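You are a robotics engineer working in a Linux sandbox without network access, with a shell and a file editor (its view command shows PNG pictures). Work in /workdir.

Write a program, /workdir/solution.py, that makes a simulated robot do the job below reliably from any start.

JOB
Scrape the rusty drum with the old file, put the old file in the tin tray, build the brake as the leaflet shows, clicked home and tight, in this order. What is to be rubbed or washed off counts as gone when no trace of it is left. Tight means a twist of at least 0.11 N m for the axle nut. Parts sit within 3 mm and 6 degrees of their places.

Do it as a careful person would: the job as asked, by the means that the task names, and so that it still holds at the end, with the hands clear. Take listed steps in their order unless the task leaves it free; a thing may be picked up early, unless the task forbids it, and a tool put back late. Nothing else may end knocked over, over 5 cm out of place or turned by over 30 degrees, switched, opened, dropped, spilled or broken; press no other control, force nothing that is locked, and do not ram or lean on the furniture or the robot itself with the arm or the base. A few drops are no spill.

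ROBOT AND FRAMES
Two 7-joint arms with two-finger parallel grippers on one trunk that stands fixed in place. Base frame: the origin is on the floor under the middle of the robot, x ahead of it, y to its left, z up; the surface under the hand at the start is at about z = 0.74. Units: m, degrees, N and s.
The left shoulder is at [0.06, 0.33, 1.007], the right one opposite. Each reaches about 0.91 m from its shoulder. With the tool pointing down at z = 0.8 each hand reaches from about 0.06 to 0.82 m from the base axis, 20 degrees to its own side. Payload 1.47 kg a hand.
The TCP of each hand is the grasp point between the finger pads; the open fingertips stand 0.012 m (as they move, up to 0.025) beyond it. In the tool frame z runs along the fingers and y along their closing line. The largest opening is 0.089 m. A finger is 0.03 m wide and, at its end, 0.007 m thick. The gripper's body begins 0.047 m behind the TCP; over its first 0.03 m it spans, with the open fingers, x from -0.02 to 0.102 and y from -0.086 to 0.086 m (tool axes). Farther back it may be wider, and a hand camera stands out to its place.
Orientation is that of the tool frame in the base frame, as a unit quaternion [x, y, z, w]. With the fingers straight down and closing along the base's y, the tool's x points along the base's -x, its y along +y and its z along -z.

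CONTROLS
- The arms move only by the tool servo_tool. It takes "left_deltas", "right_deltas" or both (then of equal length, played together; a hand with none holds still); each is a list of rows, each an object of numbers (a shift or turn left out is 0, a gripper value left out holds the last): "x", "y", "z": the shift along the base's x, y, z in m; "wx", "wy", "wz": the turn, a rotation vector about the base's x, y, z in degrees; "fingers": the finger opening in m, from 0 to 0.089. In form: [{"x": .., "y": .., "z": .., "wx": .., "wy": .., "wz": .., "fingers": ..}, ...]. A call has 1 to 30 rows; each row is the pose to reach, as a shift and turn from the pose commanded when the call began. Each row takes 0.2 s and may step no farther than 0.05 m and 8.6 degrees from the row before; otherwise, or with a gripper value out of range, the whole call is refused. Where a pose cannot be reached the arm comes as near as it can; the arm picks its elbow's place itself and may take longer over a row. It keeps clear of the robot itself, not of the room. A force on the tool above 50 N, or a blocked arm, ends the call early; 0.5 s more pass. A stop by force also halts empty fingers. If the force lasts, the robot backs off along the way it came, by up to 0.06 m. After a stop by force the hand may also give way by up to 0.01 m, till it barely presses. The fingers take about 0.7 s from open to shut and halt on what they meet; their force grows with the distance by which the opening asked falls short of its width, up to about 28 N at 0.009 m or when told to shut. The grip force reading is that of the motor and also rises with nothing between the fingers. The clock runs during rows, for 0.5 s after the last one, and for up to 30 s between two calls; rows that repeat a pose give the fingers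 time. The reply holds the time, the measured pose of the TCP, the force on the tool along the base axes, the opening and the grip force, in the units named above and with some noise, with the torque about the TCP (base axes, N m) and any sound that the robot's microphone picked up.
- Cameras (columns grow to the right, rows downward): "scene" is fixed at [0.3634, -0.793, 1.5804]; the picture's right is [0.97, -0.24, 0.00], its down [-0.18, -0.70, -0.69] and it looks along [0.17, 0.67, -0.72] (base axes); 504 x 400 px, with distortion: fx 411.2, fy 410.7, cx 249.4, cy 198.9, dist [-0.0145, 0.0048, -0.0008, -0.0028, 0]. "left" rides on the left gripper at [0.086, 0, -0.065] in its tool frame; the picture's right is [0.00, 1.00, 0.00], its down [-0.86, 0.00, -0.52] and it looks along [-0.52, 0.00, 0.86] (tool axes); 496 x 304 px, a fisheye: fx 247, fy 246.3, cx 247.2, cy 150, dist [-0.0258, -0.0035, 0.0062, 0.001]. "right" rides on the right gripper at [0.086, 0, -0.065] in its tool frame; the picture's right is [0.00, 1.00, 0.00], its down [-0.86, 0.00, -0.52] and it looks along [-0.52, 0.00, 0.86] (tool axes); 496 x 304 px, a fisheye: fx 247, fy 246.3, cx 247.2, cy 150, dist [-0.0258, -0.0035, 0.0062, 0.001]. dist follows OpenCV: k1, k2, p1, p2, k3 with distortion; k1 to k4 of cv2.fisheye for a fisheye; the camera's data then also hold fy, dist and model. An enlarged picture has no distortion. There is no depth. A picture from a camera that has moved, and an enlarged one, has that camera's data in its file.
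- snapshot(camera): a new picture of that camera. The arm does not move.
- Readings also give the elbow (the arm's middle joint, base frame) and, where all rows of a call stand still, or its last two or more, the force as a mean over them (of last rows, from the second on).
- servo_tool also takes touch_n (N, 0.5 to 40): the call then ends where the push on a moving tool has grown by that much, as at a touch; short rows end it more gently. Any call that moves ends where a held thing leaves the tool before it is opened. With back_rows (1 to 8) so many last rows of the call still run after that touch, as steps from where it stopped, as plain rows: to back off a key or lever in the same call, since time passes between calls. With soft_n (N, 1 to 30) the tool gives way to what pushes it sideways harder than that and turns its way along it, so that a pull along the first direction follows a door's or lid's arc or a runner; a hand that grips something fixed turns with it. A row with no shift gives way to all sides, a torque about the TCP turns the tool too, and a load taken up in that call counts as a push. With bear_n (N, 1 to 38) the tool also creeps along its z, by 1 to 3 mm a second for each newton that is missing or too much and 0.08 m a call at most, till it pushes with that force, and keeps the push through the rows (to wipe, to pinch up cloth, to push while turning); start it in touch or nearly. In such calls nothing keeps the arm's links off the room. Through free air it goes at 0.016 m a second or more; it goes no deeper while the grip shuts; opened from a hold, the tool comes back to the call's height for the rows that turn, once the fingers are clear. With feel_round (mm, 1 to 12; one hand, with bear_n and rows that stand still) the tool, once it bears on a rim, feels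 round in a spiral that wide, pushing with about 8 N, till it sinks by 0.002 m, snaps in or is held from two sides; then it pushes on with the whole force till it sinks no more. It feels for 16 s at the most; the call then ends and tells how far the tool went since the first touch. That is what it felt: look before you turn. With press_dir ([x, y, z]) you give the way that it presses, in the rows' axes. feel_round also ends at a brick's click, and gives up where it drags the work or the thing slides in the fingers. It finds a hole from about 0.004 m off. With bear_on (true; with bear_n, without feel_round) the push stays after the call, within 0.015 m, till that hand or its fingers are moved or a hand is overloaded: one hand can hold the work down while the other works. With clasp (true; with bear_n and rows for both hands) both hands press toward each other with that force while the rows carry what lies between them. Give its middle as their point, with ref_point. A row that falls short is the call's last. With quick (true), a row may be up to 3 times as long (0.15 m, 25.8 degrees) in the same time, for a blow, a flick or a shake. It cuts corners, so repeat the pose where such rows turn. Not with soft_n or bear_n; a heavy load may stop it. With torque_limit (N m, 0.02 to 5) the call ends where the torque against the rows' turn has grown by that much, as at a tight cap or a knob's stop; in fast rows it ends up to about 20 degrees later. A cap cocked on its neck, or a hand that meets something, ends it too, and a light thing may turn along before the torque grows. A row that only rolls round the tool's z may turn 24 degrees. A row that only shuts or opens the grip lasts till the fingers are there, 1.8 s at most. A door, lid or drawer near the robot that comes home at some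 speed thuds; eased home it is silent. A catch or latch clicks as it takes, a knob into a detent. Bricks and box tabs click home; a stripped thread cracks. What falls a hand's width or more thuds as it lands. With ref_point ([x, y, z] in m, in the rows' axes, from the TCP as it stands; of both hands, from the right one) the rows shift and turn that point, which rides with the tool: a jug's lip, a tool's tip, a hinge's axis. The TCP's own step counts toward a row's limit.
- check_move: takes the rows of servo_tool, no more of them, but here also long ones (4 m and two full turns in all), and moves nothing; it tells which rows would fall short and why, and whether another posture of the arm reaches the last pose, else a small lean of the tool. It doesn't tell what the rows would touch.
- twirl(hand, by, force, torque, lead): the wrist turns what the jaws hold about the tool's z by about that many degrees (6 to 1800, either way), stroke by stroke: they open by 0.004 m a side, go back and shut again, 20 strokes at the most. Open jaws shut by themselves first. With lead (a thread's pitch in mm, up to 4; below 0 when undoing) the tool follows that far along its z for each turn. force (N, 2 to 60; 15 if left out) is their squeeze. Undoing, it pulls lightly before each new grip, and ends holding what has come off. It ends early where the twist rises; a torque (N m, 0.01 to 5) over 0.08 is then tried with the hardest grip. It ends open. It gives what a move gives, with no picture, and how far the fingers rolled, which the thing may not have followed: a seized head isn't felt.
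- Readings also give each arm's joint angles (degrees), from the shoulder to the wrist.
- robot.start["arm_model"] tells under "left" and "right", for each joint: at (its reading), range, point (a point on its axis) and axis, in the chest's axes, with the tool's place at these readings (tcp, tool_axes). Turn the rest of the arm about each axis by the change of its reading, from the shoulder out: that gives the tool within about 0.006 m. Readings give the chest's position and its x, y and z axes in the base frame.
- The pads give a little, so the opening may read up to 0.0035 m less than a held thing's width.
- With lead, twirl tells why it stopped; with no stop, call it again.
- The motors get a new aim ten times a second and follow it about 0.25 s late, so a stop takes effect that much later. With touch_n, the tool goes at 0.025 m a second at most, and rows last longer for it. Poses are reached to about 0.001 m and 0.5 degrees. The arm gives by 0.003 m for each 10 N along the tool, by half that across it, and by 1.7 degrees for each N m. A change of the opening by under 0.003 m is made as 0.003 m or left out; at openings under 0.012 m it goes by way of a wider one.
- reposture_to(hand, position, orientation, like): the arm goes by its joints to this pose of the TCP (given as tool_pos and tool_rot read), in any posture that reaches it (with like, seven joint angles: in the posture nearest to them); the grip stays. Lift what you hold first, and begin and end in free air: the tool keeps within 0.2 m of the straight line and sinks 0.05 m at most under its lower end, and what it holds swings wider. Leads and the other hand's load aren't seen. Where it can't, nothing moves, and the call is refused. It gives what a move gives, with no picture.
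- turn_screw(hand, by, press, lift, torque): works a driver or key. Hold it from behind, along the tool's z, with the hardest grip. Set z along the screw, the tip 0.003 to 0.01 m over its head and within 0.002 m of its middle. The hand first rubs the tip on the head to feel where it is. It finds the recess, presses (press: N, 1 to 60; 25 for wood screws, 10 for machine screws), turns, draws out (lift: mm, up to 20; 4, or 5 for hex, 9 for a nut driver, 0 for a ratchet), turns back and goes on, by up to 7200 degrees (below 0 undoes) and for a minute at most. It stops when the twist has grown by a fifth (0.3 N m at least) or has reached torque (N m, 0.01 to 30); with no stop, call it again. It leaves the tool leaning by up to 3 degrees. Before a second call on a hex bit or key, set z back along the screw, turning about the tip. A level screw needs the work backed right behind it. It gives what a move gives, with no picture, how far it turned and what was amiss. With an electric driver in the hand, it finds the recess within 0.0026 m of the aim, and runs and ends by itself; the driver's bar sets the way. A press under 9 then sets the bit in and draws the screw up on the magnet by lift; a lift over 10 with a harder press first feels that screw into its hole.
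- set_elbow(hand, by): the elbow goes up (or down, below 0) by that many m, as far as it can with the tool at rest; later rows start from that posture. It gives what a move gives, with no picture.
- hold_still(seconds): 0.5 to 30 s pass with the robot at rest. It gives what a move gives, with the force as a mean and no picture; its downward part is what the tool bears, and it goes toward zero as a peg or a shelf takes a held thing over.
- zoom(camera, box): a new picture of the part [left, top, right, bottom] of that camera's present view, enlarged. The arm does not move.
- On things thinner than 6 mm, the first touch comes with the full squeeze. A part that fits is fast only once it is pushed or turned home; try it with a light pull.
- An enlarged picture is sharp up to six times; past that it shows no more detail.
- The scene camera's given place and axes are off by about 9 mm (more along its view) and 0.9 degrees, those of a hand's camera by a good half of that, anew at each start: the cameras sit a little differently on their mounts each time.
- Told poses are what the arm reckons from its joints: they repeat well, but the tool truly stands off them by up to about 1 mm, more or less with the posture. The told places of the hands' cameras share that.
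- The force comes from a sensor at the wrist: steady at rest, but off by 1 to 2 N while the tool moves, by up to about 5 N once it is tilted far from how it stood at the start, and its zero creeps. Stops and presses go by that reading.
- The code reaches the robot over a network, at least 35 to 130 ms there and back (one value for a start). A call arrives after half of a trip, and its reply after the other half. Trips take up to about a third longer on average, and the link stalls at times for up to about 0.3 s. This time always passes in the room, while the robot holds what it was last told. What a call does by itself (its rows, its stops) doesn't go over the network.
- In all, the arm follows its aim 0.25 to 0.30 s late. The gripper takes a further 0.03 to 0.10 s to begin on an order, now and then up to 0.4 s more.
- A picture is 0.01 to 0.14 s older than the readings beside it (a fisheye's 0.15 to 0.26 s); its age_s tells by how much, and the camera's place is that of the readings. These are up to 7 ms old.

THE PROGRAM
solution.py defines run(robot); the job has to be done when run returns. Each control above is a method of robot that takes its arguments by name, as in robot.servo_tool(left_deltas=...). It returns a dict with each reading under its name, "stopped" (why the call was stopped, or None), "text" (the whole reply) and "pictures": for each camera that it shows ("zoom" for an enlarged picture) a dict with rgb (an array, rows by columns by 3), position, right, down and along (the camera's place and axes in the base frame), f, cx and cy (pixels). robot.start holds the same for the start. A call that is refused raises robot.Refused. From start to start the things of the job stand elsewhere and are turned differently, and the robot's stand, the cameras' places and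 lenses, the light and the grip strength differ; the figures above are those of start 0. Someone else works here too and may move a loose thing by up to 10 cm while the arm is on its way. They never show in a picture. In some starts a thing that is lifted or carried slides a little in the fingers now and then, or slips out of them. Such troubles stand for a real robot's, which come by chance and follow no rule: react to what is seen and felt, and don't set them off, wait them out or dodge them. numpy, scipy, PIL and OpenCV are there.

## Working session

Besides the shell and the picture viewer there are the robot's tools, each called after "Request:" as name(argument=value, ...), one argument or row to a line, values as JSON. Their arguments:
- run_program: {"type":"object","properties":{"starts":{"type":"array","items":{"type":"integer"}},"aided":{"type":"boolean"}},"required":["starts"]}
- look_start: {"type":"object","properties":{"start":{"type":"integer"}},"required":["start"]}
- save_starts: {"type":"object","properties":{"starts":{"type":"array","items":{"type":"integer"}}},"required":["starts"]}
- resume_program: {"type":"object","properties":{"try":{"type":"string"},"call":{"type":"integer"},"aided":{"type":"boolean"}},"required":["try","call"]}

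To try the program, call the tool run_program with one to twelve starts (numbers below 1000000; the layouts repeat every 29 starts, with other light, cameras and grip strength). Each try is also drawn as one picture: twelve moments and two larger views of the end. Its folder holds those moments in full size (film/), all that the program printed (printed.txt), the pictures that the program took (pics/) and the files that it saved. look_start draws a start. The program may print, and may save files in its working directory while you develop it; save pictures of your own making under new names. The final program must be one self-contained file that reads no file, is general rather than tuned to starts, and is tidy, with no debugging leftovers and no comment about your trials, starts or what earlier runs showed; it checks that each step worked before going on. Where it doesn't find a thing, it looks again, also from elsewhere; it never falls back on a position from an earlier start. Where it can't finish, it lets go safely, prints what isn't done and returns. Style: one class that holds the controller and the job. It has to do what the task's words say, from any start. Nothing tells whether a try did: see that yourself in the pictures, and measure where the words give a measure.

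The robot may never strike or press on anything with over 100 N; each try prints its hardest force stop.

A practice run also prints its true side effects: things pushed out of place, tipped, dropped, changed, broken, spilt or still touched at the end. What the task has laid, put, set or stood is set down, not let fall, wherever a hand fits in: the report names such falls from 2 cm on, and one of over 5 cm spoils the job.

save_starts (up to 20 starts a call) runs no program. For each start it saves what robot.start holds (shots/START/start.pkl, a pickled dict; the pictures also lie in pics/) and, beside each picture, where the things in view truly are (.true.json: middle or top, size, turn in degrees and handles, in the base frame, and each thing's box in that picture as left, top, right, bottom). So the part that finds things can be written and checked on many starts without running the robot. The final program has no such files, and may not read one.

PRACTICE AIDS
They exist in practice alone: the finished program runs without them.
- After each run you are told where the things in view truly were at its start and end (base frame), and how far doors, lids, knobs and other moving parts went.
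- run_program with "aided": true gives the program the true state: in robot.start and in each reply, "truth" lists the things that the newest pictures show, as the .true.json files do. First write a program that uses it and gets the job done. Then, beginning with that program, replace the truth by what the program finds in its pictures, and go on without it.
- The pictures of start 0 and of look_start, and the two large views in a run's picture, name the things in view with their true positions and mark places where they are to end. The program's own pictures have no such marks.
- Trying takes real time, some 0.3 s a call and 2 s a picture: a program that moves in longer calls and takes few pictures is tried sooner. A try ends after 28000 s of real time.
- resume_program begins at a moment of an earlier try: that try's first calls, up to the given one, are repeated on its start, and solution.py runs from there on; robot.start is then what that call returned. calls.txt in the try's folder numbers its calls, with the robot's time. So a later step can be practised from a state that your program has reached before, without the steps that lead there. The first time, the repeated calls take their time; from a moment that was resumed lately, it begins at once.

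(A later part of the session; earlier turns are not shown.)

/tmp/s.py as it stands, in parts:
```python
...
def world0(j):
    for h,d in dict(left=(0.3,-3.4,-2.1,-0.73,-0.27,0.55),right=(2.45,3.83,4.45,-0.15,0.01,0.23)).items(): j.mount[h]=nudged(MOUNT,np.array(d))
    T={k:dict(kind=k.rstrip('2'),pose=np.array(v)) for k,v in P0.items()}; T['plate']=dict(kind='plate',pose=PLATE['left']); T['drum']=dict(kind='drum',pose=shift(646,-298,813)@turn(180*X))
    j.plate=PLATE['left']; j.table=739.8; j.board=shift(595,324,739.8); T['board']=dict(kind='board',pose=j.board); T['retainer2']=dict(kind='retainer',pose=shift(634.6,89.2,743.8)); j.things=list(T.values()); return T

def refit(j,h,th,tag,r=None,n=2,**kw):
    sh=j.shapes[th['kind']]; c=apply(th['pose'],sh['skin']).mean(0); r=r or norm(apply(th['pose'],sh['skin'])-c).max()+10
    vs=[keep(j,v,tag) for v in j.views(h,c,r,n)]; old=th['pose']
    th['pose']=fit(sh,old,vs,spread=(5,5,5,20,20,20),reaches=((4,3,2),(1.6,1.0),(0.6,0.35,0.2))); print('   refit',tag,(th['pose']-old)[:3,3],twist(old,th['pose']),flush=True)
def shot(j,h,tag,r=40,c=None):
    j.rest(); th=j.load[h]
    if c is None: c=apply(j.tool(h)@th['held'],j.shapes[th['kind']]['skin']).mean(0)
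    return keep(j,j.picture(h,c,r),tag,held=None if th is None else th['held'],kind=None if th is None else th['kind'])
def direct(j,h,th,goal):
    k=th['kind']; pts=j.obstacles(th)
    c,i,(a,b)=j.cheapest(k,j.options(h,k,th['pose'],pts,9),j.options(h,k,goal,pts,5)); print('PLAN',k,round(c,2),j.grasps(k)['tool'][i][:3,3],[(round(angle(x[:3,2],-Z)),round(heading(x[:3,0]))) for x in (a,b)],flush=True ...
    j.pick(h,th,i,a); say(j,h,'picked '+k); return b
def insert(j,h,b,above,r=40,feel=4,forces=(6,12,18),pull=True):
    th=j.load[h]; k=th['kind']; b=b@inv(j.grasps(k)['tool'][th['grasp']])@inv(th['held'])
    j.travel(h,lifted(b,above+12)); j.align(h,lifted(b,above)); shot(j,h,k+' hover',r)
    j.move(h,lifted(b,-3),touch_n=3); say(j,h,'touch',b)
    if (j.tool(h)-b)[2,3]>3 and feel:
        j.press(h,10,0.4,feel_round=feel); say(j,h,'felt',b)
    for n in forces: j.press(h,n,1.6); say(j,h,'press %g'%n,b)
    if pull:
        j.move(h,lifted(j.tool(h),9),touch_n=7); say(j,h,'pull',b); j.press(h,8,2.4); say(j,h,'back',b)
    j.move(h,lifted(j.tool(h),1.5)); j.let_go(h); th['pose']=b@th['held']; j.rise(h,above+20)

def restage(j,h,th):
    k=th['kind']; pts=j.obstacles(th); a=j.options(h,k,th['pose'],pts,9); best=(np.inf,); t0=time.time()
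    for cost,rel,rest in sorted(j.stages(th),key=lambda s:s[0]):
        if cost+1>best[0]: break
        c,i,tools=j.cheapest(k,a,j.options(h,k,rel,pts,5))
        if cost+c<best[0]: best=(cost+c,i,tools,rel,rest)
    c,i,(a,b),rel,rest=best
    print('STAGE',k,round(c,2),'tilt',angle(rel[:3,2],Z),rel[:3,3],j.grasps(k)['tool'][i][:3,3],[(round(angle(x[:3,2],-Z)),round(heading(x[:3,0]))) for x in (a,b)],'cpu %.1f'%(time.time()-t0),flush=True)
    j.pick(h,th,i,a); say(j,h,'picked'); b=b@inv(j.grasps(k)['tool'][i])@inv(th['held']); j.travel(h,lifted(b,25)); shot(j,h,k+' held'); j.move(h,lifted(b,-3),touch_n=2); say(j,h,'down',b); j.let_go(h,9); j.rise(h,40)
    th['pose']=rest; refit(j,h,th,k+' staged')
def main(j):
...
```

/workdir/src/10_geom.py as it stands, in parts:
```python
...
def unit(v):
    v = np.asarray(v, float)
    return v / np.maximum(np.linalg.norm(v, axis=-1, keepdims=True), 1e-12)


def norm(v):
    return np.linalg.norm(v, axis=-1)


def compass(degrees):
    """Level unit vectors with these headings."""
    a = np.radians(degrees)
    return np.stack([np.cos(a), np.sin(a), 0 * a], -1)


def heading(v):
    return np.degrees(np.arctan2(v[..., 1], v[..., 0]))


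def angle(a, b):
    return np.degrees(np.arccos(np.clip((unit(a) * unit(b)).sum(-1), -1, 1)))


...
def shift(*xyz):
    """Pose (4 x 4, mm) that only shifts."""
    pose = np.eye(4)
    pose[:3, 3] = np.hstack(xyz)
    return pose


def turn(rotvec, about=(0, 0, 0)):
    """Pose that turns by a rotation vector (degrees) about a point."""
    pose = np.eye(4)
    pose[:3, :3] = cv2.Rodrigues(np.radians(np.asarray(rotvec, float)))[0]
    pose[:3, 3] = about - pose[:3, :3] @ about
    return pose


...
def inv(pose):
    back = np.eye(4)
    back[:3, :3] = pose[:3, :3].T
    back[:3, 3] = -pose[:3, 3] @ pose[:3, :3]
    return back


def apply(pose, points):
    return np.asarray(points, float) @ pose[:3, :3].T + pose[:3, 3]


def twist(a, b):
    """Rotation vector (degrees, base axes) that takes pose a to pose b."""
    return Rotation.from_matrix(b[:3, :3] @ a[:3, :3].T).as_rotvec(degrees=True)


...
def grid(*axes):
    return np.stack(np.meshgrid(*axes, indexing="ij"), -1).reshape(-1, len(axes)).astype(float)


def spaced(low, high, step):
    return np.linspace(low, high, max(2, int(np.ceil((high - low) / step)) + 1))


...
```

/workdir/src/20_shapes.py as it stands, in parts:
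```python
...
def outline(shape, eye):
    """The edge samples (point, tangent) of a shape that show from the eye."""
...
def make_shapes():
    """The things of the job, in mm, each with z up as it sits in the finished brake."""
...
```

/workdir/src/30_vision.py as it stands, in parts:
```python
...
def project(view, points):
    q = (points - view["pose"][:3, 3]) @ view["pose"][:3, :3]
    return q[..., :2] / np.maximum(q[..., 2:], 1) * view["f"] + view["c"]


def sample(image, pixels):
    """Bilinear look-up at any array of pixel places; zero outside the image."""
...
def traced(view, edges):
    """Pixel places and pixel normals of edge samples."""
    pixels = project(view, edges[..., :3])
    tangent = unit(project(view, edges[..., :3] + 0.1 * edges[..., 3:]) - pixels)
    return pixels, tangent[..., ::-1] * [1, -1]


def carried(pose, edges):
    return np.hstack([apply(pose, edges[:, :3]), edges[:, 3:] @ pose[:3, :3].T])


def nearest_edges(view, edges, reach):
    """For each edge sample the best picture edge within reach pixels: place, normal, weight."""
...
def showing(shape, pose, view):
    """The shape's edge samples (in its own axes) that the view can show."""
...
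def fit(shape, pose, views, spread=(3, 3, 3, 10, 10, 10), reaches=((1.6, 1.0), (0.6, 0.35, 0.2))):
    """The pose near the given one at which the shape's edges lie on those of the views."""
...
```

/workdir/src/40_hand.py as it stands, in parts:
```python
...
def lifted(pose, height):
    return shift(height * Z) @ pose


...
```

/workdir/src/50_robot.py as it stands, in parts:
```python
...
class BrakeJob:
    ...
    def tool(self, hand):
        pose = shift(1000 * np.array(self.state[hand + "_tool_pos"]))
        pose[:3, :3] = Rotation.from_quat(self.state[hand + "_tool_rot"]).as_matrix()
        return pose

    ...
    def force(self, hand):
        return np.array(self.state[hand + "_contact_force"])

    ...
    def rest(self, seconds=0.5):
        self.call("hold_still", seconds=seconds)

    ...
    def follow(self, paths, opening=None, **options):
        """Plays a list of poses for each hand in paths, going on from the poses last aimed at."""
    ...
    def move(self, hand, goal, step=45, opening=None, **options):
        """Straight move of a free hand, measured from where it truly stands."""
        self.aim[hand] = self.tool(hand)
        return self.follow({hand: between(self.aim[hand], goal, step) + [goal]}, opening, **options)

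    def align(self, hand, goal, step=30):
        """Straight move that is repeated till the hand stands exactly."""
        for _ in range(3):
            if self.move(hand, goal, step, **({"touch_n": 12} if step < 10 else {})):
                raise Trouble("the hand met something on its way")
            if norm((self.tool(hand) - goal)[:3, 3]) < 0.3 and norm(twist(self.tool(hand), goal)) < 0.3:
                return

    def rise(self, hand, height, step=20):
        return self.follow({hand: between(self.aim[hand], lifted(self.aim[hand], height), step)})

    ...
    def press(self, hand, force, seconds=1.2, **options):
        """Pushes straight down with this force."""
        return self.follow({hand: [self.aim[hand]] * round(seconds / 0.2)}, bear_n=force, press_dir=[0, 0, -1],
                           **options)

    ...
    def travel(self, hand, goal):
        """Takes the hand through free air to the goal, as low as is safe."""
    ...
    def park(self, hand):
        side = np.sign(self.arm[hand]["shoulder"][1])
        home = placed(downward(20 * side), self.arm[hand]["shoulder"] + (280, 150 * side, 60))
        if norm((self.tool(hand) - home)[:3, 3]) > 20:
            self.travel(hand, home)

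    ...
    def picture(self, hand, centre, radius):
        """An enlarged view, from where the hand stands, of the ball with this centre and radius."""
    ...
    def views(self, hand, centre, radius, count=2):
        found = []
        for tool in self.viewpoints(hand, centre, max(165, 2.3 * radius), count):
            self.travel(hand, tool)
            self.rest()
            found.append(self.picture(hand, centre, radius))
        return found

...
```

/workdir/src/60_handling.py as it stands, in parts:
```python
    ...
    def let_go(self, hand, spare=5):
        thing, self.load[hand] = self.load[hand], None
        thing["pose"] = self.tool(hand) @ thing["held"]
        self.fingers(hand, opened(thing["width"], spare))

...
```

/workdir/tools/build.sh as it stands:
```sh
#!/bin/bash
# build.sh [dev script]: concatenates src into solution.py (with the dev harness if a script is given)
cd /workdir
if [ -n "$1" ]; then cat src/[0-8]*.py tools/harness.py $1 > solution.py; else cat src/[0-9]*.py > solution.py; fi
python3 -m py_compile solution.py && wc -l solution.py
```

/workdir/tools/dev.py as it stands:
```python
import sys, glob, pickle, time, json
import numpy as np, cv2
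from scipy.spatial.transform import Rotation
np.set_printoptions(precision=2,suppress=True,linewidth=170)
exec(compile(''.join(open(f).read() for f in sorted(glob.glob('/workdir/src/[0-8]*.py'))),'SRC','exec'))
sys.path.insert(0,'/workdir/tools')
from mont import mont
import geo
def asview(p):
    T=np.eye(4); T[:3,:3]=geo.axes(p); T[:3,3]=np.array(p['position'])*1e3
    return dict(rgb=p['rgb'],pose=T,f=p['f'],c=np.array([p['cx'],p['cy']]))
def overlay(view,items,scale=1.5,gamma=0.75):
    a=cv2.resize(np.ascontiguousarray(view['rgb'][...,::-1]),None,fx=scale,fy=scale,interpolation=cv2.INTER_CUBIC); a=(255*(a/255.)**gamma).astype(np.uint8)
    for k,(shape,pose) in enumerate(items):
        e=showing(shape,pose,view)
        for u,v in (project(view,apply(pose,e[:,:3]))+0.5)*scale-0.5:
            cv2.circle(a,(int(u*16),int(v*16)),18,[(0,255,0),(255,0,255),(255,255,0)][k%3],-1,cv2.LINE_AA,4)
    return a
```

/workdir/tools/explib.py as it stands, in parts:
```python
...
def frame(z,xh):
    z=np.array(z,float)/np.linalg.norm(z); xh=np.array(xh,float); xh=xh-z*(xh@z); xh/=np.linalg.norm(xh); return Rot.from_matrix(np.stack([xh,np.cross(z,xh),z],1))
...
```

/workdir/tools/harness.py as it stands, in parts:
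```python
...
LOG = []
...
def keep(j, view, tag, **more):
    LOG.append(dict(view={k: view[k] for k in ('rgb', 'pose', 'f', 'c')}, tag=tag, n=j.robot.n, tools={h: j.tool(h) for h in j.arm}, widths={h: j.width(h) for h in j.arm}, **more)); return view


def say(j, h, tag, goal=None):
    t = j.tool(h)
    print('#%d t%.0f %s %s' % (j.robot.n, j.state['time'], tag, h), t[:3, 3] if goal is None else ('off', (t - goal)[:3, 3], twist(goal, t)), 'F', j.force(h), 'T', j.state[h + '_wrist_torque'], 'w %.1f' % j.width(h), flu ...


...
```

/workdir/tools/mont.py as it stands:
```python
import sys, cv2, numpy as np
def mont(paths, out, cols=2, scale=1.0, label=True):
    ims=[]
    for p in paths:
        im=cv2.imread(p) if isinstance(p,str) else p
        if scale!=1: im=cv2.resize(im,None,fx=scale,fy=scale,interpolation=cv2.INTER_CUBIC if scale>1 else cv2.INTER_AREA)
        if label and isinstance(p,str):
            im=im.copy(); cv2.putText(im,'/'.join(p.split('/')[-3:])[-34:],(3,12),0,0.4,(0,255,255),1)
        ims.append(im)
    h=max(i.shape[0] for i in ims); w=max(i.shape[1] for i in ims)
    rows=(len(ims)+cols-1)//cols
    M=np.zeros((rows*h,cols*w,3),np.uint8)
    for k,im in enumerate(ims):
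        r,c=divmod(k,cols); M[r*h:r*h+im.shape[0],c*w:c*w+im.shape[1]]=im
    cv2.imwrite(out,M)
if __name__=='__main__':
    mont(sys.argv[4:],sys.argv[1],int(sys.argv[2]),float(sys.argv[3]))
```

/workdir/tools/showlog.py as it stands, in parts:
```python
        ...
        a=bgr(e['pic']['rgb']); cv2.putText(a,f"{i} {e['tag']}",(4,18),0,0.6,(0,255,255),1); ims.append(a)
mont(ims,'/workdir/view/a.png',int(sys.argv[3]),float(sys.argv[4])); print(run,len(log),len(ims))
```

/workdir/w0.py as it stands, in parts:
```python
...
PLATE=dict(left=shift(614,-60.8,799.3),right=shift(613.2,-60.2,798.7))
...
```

View /workdir/runs/021_start0/film.png

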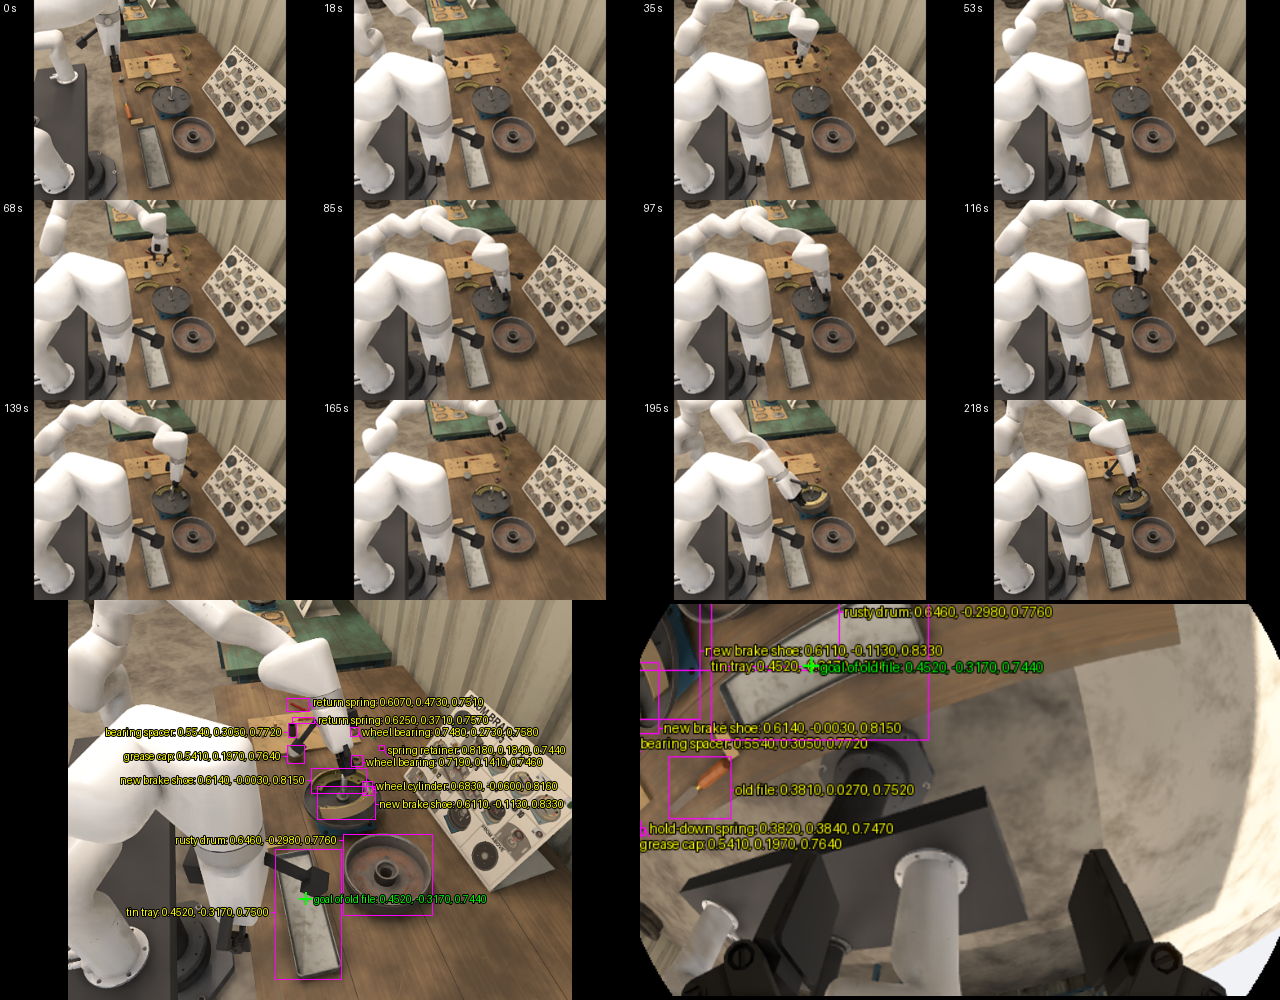

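```bash
cd /workdir && cat > tools/show.py <<'EOF'
"show.py RUN idx,idx.. [cols] [scale]: logged views"
exec(open('/workdir/tools/dev.py').read())
d=pickle.load(open(glob.glob(f'/workdir/runs/{sys.argv[1]}_*/log.pkl')[0],'rb')); L=d['log']
if len(sys.argv)<3:
    for i,e in enumerate(L): print(i,e['tag'],e['n'],end='; ')
    sys.exit()
idx=[int(a) for a in sys.argv[2].split(',')] if '-' not in sys.argv[2] else range(int(sys.argv[2].split('-')[0]),int(sys.argv[2].split('-')[1])+1)
cols=int(sys.argv[3]) if len(sys.argv)>3 else 3; sc=float(sys.argv[4]) if len(sys.argv)>4 else 1
S=make_shapes(); ims=[]
for i in idx:
    e=L[i]; a=overlay(e['view'],[(S[k],p) for k,p in e.get('over',[])] if len(sys.argv)>5 else [],sc)
    cv2.putText(a,'%d %s'%(i,e['tag']),(4,14),0,0.5,(0,255,255),1); ims.append(a)
h=max(a.shape[0] for a in ims); w=max(a.shape[1] for a in ims); out=np.zeros((h*-(-len(ims)//cols),w*cols,3),np.uint8)
for k,a in enumerate(ims): out[k//cols*h:k//cols*h+a.shape[0],k%cols*w:k%cols*w+a.shape[1]]=a
cv2.imwrite('/workdir/view/a.png',out); print(out.shape)
EOF
python3 tools/show.py 021; python3 tools/show.py 021 3,4,5,6,7,8,9,10,16 3
```

```text
0 cylinder held 14; 1 cylinder staged 23; 2 cylinder staged 23; 3 cylinder held 38; 4 cylinder staged 49; 5 cylinder staged 49; 6 cylinder hover 63; 7 cyl in 85; 8 cyl in 85; 9 cyl in 85; 10 shoe hover 101; 11 shoe in 119; 12 shoe in 119; 13 shoe in 119; 14 shoe2 125; 15 shoe2 125; 16 shoe hover 141; 17 shoe2 in 160; 18 shoe2 in 160; 19 shoe2 in 160; (1488, 1488, 3)
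```

View /workdir/view/a.png

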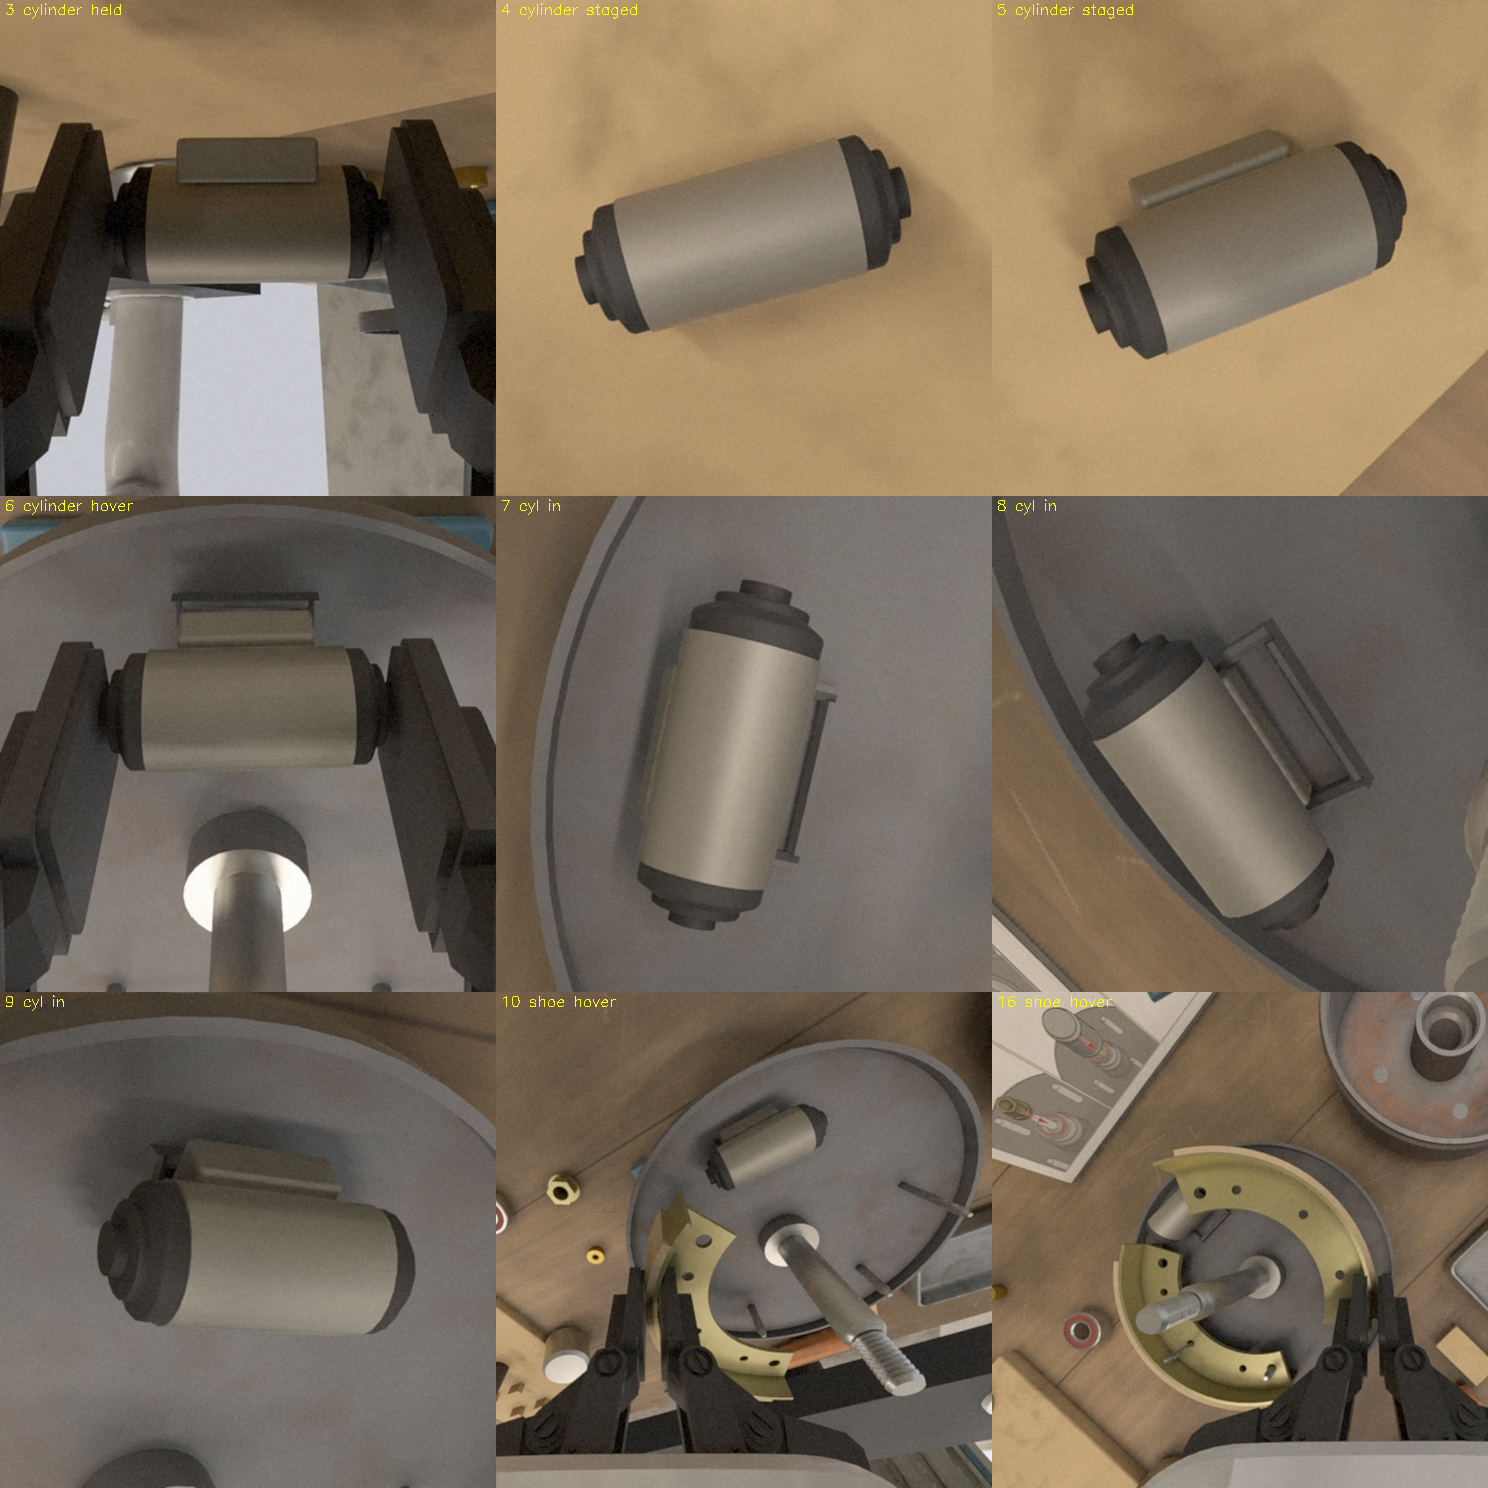

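```bash
cd /workdir && cat >> tools/dev.py <<'EOF'
def load(run): return pickle.load(open(glob.glob(f'/workdir/runs/{run}_*/log.pkl')[0],'rb'))
def ray(v,px): return v['pose'][:3,3], unit(v['pose'][:3,:3]@np.r_[(np.array(px,float)-v['c'])/v['f'],1])
def tri(*obs):
    A=np.zeros((3,3)); b=np.zeros(3); rs=[ray(v,p) for v,p in obs]
    for o,d in rs: M=np.eye(3)-np.outer(d,d); A+=M; b+=M@o
    p=np.linalg.solve(A,b); return p,[round(float(norm(np.cross(p-o,d))),2) for o,d in rs]
def onz(v,px,z):
    o,d=ray(v,px); return o+d*(z-o[2])/d[2]
def ortho(v,pose,half,res=0.1,z=0):
    "view resampled on the pose's z plane; picture right = pose y reversed, up = pose x"
    a=np.arange(-half,half,res); g=grid(-a,-a,[z]).reshape(len(a),len(a),3)
    return sample(v['rgb'],project(v,apply(pose,g))).astype(np.uint8)
def save(ims,cols,name='a',gamma=0.75):
    h=max(a.shape[0] for a in ims); w=max(a.shape[1] for a in ims); out=np.zeros((h*-(-len(ims)//cols),w*cols,3),np.uint8)
    for k,a in enumerate(ims): out[k//cols*h:k//cols*h+a.shape[0],k%cols*w:k%cols*w+a.shape[1]]=a
    cv2.imwrite(f'/workdir/view/{name}.png',(255*(out/255.)**gamma).astype(np.uint8)); print(out.shape)
EOF
cat > m15.py <<'EOF'
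exec(open('tools/dev.py').read()); exec(open('w0.py').read())
L=load('021')['log']; V=[e['view'] for e in L]; P=PLATE['left'][:3,3]
for o in (((V[8],(278,124)),(V[7],(302,366))),((V[8],(382,285)),(V[7],(340,195))),((V[8],(278,124)),(V[7],(340,195))),((V[8],(382,285)),(V[7],(302,366)))):
    p,r=tri(*o); print(p-P,r)
for z in (2,3,4,5): print(z,onz(V[6],(172,98),P[2]+z)-P,onz(V[6],(320,98),P[2]+z)-P)
EOF
python3 m15.py; ls runs/009_start0/pics | head -40
```

```text
[53.6248  0.0595  1.9754] [15.21, 15.21]
[47.4415 -3.0021 24.9309] [13.12, 13.12]
[ 52.9964 -15.2237   2.6014] [0.19, 0.19]
[52.5464 15.6395  3.3995] [0.49, 0.49]
2 [78.5901 16.356   2.    ] [ 78.3598 -15.875    2.    ]
3 [79.101  16.2195  3.    ] [ 78.8727 -15.7453   3.    ]
4 [79.612  16.0829  4.    ] [ 79.3855 -15.6157   4.    ]
5 [80.1229 15.9464  5.    ] [ 79.8983 -15.486    5.    ]
000_left.json
000_left.png
000_right.json
000_right.png
000_scene.json
000_scene.png
005_zoom.json
005_zoom.png
006_zoom.json
006_zoom.png
009_zoom.json
009_zoom.png
010_zoom.json
010_zoom.png
014_zoom.json
014_zoom.png
015_zoom.json
015_zoom.png
019_zoom.json
019_zoom.png
020_zoom.json
020_zoom.png
023_zoom.json
023_zoom.png
024_zoom.json
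024_zoom.png
028_zoom.json
028_zoom.png
029_zoom.json
029_zoom.png
033_zoom.json
033_zoom.png
034_zoom.json
034_zoom.png
037_zoom.json
037_zoom.png
038_zoom.json
038_zoom.png
042_zoom.json
042_zoom.png
```

```bash
cd /workdir && cat > m15.py <<'EOF'
exec(open('tools/dev.py').read()); exec(open('w0.py').read())
L=load('021')['log']; V=[e['view'] for e in L]; S=make_shapes(); sh=S['cylinder']
p=fit(sh,shift(643,298.5,767.8)@turn(57*Z),V[4:6],spread=(5,5,5,1e-3,1e-3,20),reaches=((4,3,2),(1.6,1.0),(0.6,0.35,0.2))); print(p)
q=fit(sh,shift(640.5,297.4,763.5)@turn(177*Z)@turn(86*Y),V[1:3],spread=(5,5,5,20,20,20),reaches=((4,3,2),(1.6,1.0),(0.6,0.35,0.2))); print(q)
ims=[overlay(V[i],[(sh,p)],1.2) for i in (4,5)]+[overlay(V[i],[(sh,q)],1.2) for i in (1,2)]+[overlay(V[i],[(sh,L[i]['tools']['left']@L[i]['held'])],1.2) for i in (3,6)]
save(ims,3,gamma=1)
EOF
python3 m15.py
```

```text
[[  0.5589  -0.8292   0.     645.5866]
 [  0.8292   0.5589  -0.     300.8513]
 [ -0.       0.       1.     768.028 ]
 [  0.       0.       0.       1.    ]]
[[ -0.0152  -0.0575  -0.9982 640.4805]
 [ -0.0011  -0.9983   0.0576 297.3989]
 [ -0.9999   0.002    0.0151 763.4801]
 [  0.       0.       0.       1.    ]]
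(1190, 1785, 3)
```

View /workdir/view/a.png

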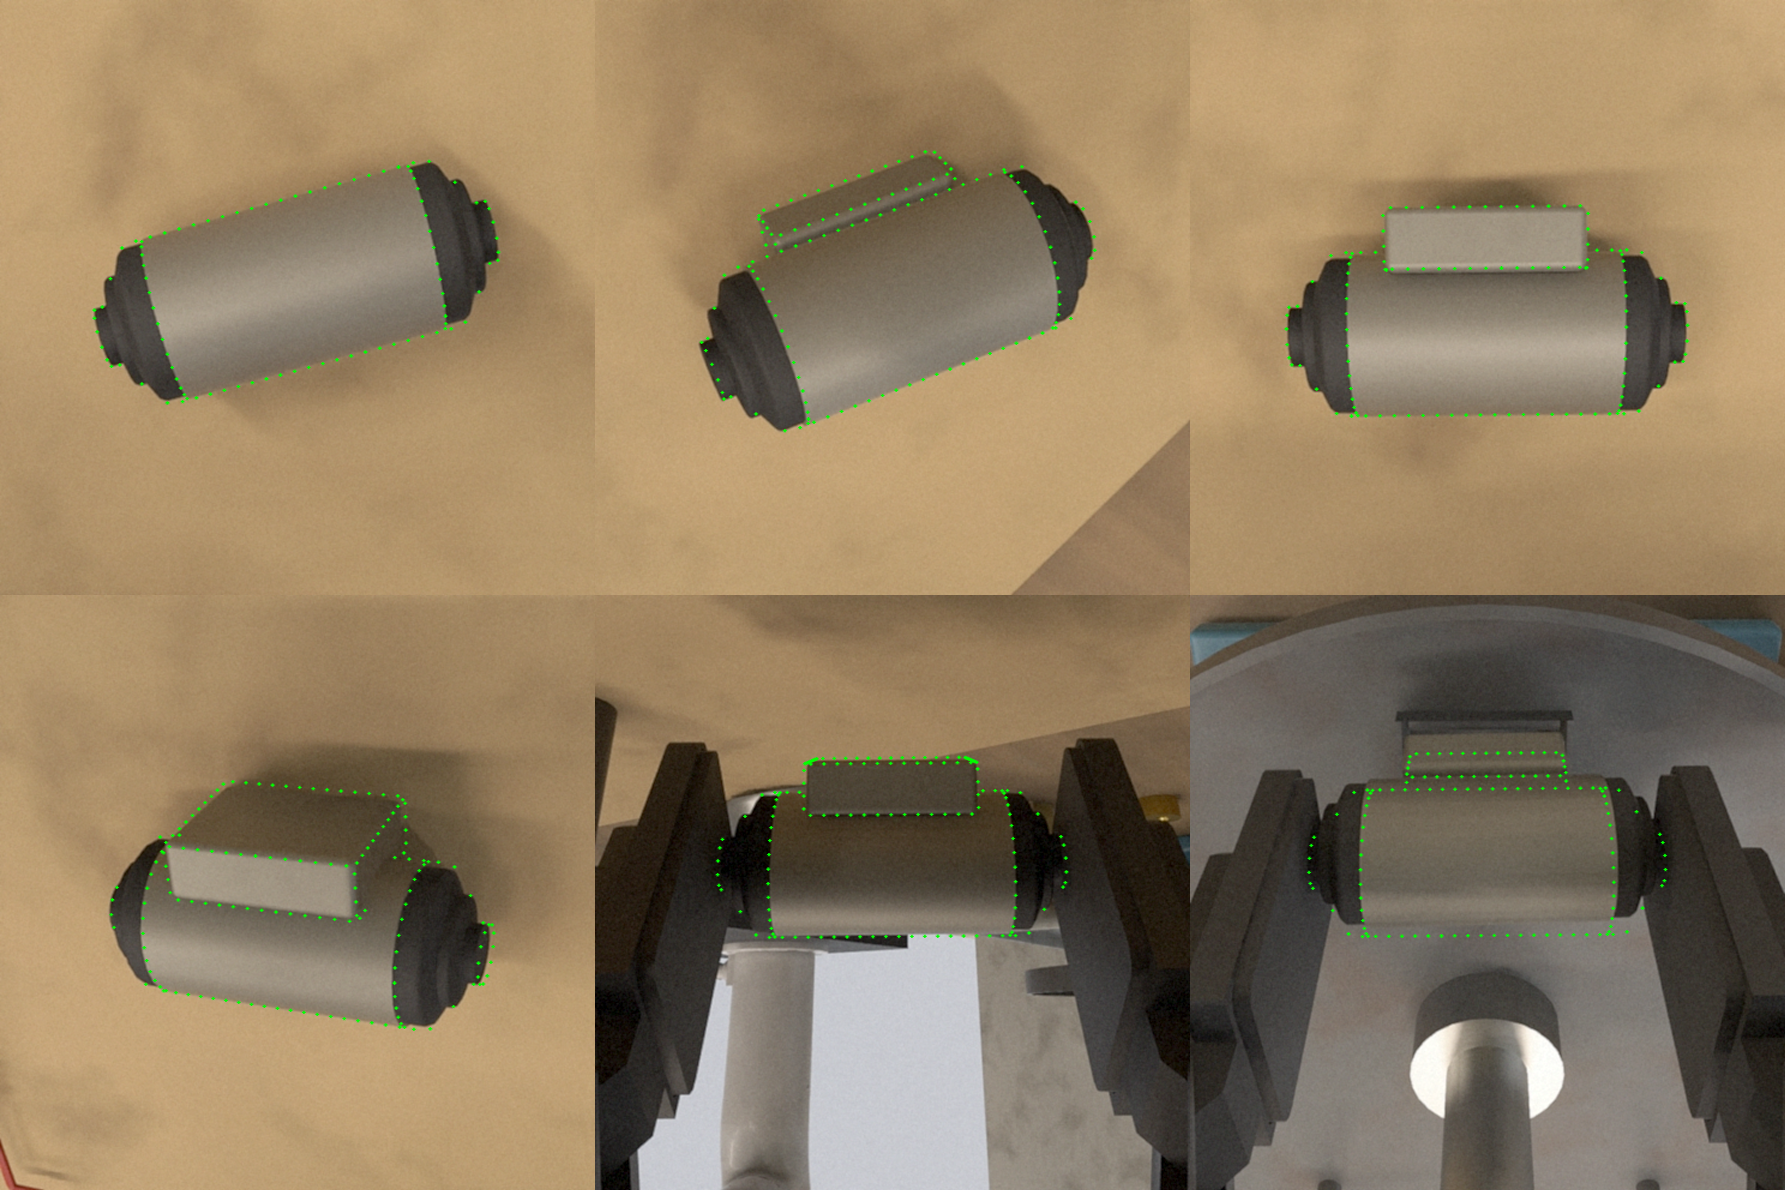

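```bash
cd /workdir && cat >> src/30_vision.py <<'EOF'


def edge_field(view, depth, slack):
    """How well an edge of each of eight directions is borne out within slack mm: a small view with that as picture."""
    scale = min(1, 2.2 * depth / (slack * view["f"]))
    key = "field", round(np.log(scale) * 4)
    if key not in view:
        root = cv2.resize(np.sqrt(view["rgb"].astype(np.float32) + 4), None, None, scale, scale, cv2.INTER_AREA)
        root = cv2.GaussianBlur(root, (0, 0), 0.7)
        dx, dy = cv2.Sobel(root, -1, 1, 0) / 8, cv2.Sobel(root, -1, 0, 1) / 8
        slopes = np.stack([norm(dx * c + dy * s) for c, s, _ in compass(np.arange(8) * 22.5)], -1)
        clear = np.maximum(slopes - np.roll(slopes, 4, -1), 0).astype(np.float32)
        clear = cv2.dilate(clear / (clear + 0.22), np.ones((3, 3)))
        field = cv2.GaussianBlur(clear, (0, 0), 0.8) - 0.5 * cv2.GaussianBlur(clear, (0, 0), 7) - 0.22
        view[key] = dict(view, rgb=np.pad(field, ((1, 1), (1, 1), (0, 0)), constant_values=-0.1),
                         f=view["f"] * scale, c=(view["c"] + 0.5) * scale + 0.5)
    return view[key]


def search(shape, poses, shifts, views, slack=1.5, count=4):
    """The poses, each with its best shift, whose edges agree best with the views."""
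    found = []
    for pose in poses:
        total = np.zeros(len(shifts))
        for view in views:
            edges = carried(pose, outline(shape, apply(inv(pose), view["pose"][:3, 3])))
            small = edge_field(view, norm((pose - view["pose"])[:3, 3]), slack)
            way = np.round(heading(traced(small, edges)[1]) / 22.5).astype(int) % 8
            col, row = np.moveaxis(project(small, edges[:, :3] + shifts[:, None]) + 0.5, -1, 0).astype(int)
            rows, cols, _ = small["rgb"].shape
            total += small["rgb"][np.clip(row, 0, rows - 1), np.clip(col, 0, cols - 1), way].sum(1)
        found.append((total.max(), shift(shifts[total.argmax()]) @ pose))
    return [pose for _, pose in sorted(found, key=lambda option: -option[0])[:count]]


def support(shape, pose, views):
    """For each edge sample that shows, from 0 to 1, how well the views bear it out."""
    shares = [np.zeros(0)]
    for view in views:
        if len(edges := carried(pose, showing(shape, pose, view))):
            near = max(0.8, 0.3 * view["f"] / norm((pose - view["pose"])[:3, 3]))
            pixels, _, weight = nearest_edges(view, edges, 2 * near)
            shares.append(weight * np.exp(-0.5 * (norm(pixels - project(view, edges[:, :3])) / near) ** 2))
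    return np.concatenate(shares)
EOF
cat > m15.py <<'EOF'
exec(open('tools/dev.py').read()); exec(open('w0.py').read())
L=load('021')['log']; V=[e['view'] for e in L]; S=make_shapes(); sh=S['cylinder']
ims=[]
for vs,c in ((V[4:6],(640,296,752)),(V[1:3],(645,290,752)),(V[7:10],(680,-60,802))):
    t0=time.time()
    poses=[shift(c)@turn(y*Z)@shift(0,0,h)@turn(r*Y) for y in range(0,360,12) for r,h in ((0,16),(86,11),(153,12)) if r or y<180]
    H=search(sh,poses,grid(spaced(-12,12,1.5),spaced(-12,12,1.5),(0,)),vs,count=5); t1=time.time(); out=[]
    for p in H:
        q=fit(sh,p,vs); s=support(sh,q,vs); out.append(((s-0.4).sum(),q)); print(p[:3,3],round(angle(p[:3,2],Z)),'->',q[:3,3],round(angle(q[:3,2],Z)),round(heading(q[:3,1])),(s-0.4).sum().round(1),s.mean().round(2),len(s))
    print(t1-t0,time.time()-t1); q=max(out,key=lambda o:o[0])[1]
    ims+=[overlay(v,[(sh,q)],1) for v in vs[:2]]
save(ims,3,gamma=1)
EOF
python3 m15.py
```

```text
[646.  300.5 768. ] 0 -> [645.582  300.8509 767.9944] 3 146 85.4 0.79 221
[644.5 300.5 768. ] 0 -> [645.0509 300.3943 767.6689] 1 141 15.2 0.47 227
[644.5 299.  763. ] 86 -> [644.4998 299.463  763.5785] 86 149 -8.1 0.37 248
[646.  300.5 764. ] 153 -> [645.9505 300.6527 764.834 ] 153 -34 33.0 0.51 300
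[644.5 297.5 763. ] 86 -> [644.7274 297.5039 763.929 ] 84 -31 1.1 0.4 266
0.5863919258117676 0.11303138732910156
[640.5 297.5 763. ] 86 -> [640.2874 297.3728 763.158 ] 87 -93 86.3 0.72 271
[640.5 297.5 764. ] 153 -> [640.4655 297.565  763.7822] 153 -93 59.3 0.6 303
[640.5 299.  763. ] 86 -> [640.2598 298.4821 763.0828] 87 -100 6.1 0.42 274
[639.  297.5 763. ] 86 -> [639.1046 297.5051 763.3968] 88 89 13.9 0.46 239
[639.  297.5 764. ] 153 -> [638.9231 297.4864 763.5476] 154 89 12.2 0.44 298
0.5508196353912354 0.11583065986633301
[683. -60. 818.] 0 -> [683.0277 -60.7837 818.9743] 4 89 109.3 0.71 350
[684.5 -60.  818. ] 0 -> [684.284  -60.5594 818.0842] 1 -102 27.6 0.48 351
[686. -60. 818.] 0 -> [685.8645 -60.1033 817.4932] 0 102 9.6 0.43 355
[681.5 -61.5 814. ] 153 -> [681.8067 -61.1087 814.2527] 155 -89 17.3 0.44 425
[681.5 -61.5 813. ] 86 -> [681.8255 -61.3632 812.8683] 85 90 15.8 0.44 392
0.8529322147369385 0.17296195030212402
(992, 1488, 3)
```

```bash
cd /workdir && python3 - <<'EOF'
s=open('w0.py').read()
a=s.index('def refit'); b=s.index('def shot')
s=s[:a]+'''def refit(j,h,th,tag,r=None,n=2,level=False,span=8,**kw):
    sh=j.shapes[th['kind']]; c=apply(th['pose'],sh['skin']).mean(0); r=r or norm(apply(th['pose'],sh['skin'])-c).max()+12
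    vs=[keep(j,v,tag) for v in j.views(h,c,r,n)]; old=th['pose']
    if level: old=frame(Z,old[:3,0],old[:3,3])
    yaws=(-12,-6,0,6,12) if th['kind'] in('cylinder','spring','shoe','nut') else (0,)
    if th['kind'] in('spring','shoe'): yaws=(-6,-4,-2,0,2,4,6)
    H=search(sh,[turn(y*Z,c)@old for y in yaws],grid(spaced(-span,span,1),spaced(-span,span,1),(-1.5,0,1.5)),vs,count=3,slack=1.2)
    H=[fit(sh,p,vs,spread=(3,3,3,1e-3,1e-3,10) if level else (3,3,3,6,6,6)) for p in H]; S=[support(sh,p,vs) for p in H]; k=np.argmax([(s-0.4).sum() for s in S])
    th['pose']=H[k]; print('   refit',tag,th['pose'][:3,3],(th['pose']-old)[:3,3],twist(old,th['pose']),'support %.2f'%S[k].mean(),flush=True)
    for e in LOG[-len(vs):]: e['over']=[(th['kind'],th['pose'])]
'''+s[b:]
s=s.replace("kind=None if th is None else th['kind'])","kind=None if th is None else th['kind'],over=[('plate',PLATE[h])]+([] if th is None else [(th['kind'],j.tool(h)@th['held'])]))")
a=s.index('def insert'); b=s.index('def restage')
s=s[:a]+'''def push(j,h,n,sec=1.6,slope=0.25,**kw):
    d=unit(-Z+slope*unit((j.arm[h]['shoulder']-j.tool(h)[:3,3])*[1,1,0]))
    return j.follow({h:[j.aim[h]]*round(sec/0.2)},bear_n=n,press_dir=d.tolist(),**kw)
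def unload(j,h):
    for _ in range(4):
        f=j.force(h)-j.zero
        if norm(f)<1.5: break
        j.follow({h:[shift(f*[0.12,0.12,0.3])@j.aim[h]]*3})
def insert(j,h,b,above,r=40,feel=4,forces=(6,12,18),pull=True,slopes=(0.25,)):
    th=j.load[h]; k=th['kind']; b=b@inv(j.grasps(k)['tool'][th['grasp']])@inv(th['held'])
    j.travel(h,lifted(b,above+12)); j.align(h,lifted(b,above)); shot(j,h,k+' hover',r); j.zero=j.force(h); print('zero',j.zero)
    j.move(h,lifted(b,-3),touch_n=3); say(j,h,'touch',b)
    if (j.tool(h)-b)[2,3]>2 and feel:
        push(j,h,5); say(j,h,'press 5',b)
    if (j.tool(h)-b)[2,3]>2 and feel:
        j.press(h,10,0.4,feel_round=feel); say(j,h,'felt',b)
    for slope in slopes:
        for n in forces: push(j,h,n,slope=slope); say(j,h,'press %g slope %g'%(n,slope),b)
        j.move(h,j.tool(h)); unload(j,h); say(j,h,'unloaded',b)
    if pull:
        j.move(h,lifted(j.tool(h),5),step=1,touch_n=5); say(j,h,'pull',b); j.move(h,lifted(b,-2),touch_n=8); push(j,h,forces[-1]); say(j,h,'back',b); j.move(h,j.tool(h)); unload(j,h)
    j.let_go(h); th['pose']=b@th['held']; j.rise(h,above+20)
'''+s[b:]
s=s.replace("th['pose']=rest; refit(j,h,th,k+' staged')","th['pose']=rest; refit(j,h,th,k+' staged',level=angle(rest[:3,2],Z)<1)")
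open('w0.py','w').write(s)
EOF
cat > e11.py <<'EOF'
def main(j):
    T=world0(j); h='left'; P=PLATE[h]; j.park('right')
    th=T['cylinder']
    for k in range(3):
        restage(j,h,th)
        if angle(th['pose'][:3,2],Z)<30: break
    insert(j,h,direct(j,h,th,P@shift(66,0,16)),12); refit(j,h,th,'cyl in',n=2)
    insert(j,h,direct(j,h,T['shoe'],P@turn(90*Z)),30,90,forces=(12,),pull=False,slopes=(0.15,0.25,0.35))
    refit(j,h,T['shoe2'],'shoe2',level=True); restage(j,h,T['shoe2'])
    insert(j,h,direct(j,h,T['shoe2'],P@turn(-90*Z)),30,90,forces=(12,)); refit(j,h,T['shoe2'],'shoe2 in',n=3)
    for k in ('spring','spring2'): refit(j,h,T[k],k,n=3)
    print({k:T[k]['pose'].round(4).tolist() for k in ('cylinder','shoe','shoe2','spring','spring2')}); j.rest()
EOF
cat w0.py e11.py > /tmp/s.py && tools/build.sh /tmp/s.py && time python3 tools/sim.py | tail -32 | cut -c1-200
```

```text
1114 solution.py
#62 t73 press 18 slope 0.25 left ('off', array([ 0.,  0., -3.]), array([-0.,  0., -0.])) F [0. 0. 0.] T [0.0, 0.0, 0.0] w 0.0
#63 t74 unloaded left ('off', array([ 0.,  0., -3.]), array([-0.,  0., -0.])) F [0. 0. 0.] T [0.0, 0.0, 0.0] w 0.0
#64 t75 pull left ('off', array([0., 0., 2.]), array([-0.,  0., -0.])) F [0. 0. 0.] T [0.0, 0.0, 0.0] w 0.0
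#66 t78 back left ('off', array([ 0.,  0., -2.]), array([-0.,  0., -0.])) F [0. 0. 0.] T [0.0, 0.0, 0.0] w 0.0
   refit cyl in [672.  -68.8 813.8] [-8.  -8.  -1.5] [-0. -0. 12.] support 0.00
PLAN shoe 1.03 [ 74.  -42.7  41.1] [(0, -29), (0, -30)]
#84 t98 picked shoe left [562.3 137.8 810.9] F [0. 0. 0.] T [0.0, 0.0, 0.0] w 0.0
zero [0. 0. 0.]
#90 t104 touch left ('off', array([ 0.,  0., -3.]), array([0., 0., 0.])) F [0. 0. 0.] T [0.0, 0.0, 0.0] w 0.0
#91 t106 press 12 slope 0.15 left ('off', array([ 0.,  0., -3.]), array([0., 0., 0.])) F [0. 0. 0.] T [0.0, 0.0, 0.0] w 0.0
#92 t107 unloaded left ('off', array([ 0.,  0., -3.]), array([0., 0., 0.])) F [0. 0. 0.] T [0.0, 0.0, 0.0] w 0.0
#93 t109 press 12 slope 0.25 left ('off', array([ 0.,  0., -3.]), array([0., 0., 0.])) F [0. 0. 0.] T [0.0, 0.0, 0.0] w 0.0
#94 t110 unloaded left ('off', array([ 0.,  0., -3.]), array([0., 0., 0.])) F [0. 0. 0.] T [0.0, 0.0, 0.0] w 0.0
#95 t112 press 12 slope 0.35 left ('off', array([ 0.,  0., -3.]), array([0., 0., 0.])) F [0. 0. 0.] T [0.0, 0.0, 0.0] w 0.0
#96 t113 unloaded left ('off', array([ 0.,  0., -3.]), array([0., 0., 0.])) F [0. 0. 0.] T [0.0, 0.0, 0.0] w 0.0
   refit shoe2 [815.  421.5 741.3] [7.3 0.9 1.5] [0. 0. 6.] support 0.00
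STAGE shoe 6.18 tilt 0.0 [469.9  41.9 739.8] [ 51.1 -69.7  46.3] [(30, -138), (30, 10)] cpu 0.0
#110 t129 picked left [862.3 349.2 817.6] F [0. 0. 0.] T [0.0, 0.0, 0.0] w 0.0
#116 t136 down left ('off', array([ 0.,  0., -3.]), array([-0.,  0.,  0.])) F [0. 0. 0.] T [0.0, 0.0, 0.0] w 0.0
   refit shoe staged [477.9  33.9 739.8] [ 8. -8.  0.] [0. 0. 0.] support 0.00
PLAN shoe 1.45 [ 81.5 -25.8  45.1] [(10, -140), (10, -15)]
#130 t152 picked shoe left [426.1 101.9 814.9] F [0. 0. 0.] T [0.0, 0.0, 0.0] w 0.0
zero [0. 0. 0.]
#137 t160 touch left ('off', array([ 0.,  0., -3.]), array([0., 0., 0.])) F [0. 0. 0.] T [0.0, 0.0, 0.0] w 0.0
#138 t162 press 12 slope 0.25 left ('off', array([ 0.,  0., -3.]), array([0., 0., 0.])) F [0. 0. 0.] T [0.0, 0.0, 0.0] w 0.0
#139 t163 unloaded left ('off', array([ 0.,  0., -3.]), array([0., 0., 0.])) F [0. 0. 0.] T [0.0, 0.0, 0.0] w 0.0
#140 t164 pull left ('off', array([0., 0., 2.]), array([0., 0., 0.])) F [0. 0. 0.] T [0.0, 0.0, 0.0] w 0.0
#142 t167 back left ('off', array([ 0.,  0., -2.]), array([0., 0., 0.])) F [0. 0. 0.] T [0.0, 0.0, 0.0] w 0.0
   refit shoe2 in [619.6 -68.8 797.8] [ 5.6 -8.  -1.5] [0. 0. 2.] support 0.00
   refit spring [617.9 367.8 755.8] [-7.7 -8.  -1.5] [ 0.  0. -6.] support 0.00
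   refit spring2 [615.6 482.3 743.6] [ 8.   8.  -1.5] [ 0.  0. -6.] support 0.00
{'cylinder': [[0.9781, -0.2079, 0.0, 672.0], [0.2079, 0.9781, 0.0, -68.8], [0.0, -0.0, 1.0, 813.8], [0.0, 0.0, 0.0, 1.0]], 'shoe': [[0.0, -1.0, 0.0, 614.0], [1.0, 0.0, 0.0, -60.8], [0.0, 0.0, 1.0, 799
real	0m10.104s
user	0m10.177s
sys	0m0.132s
```

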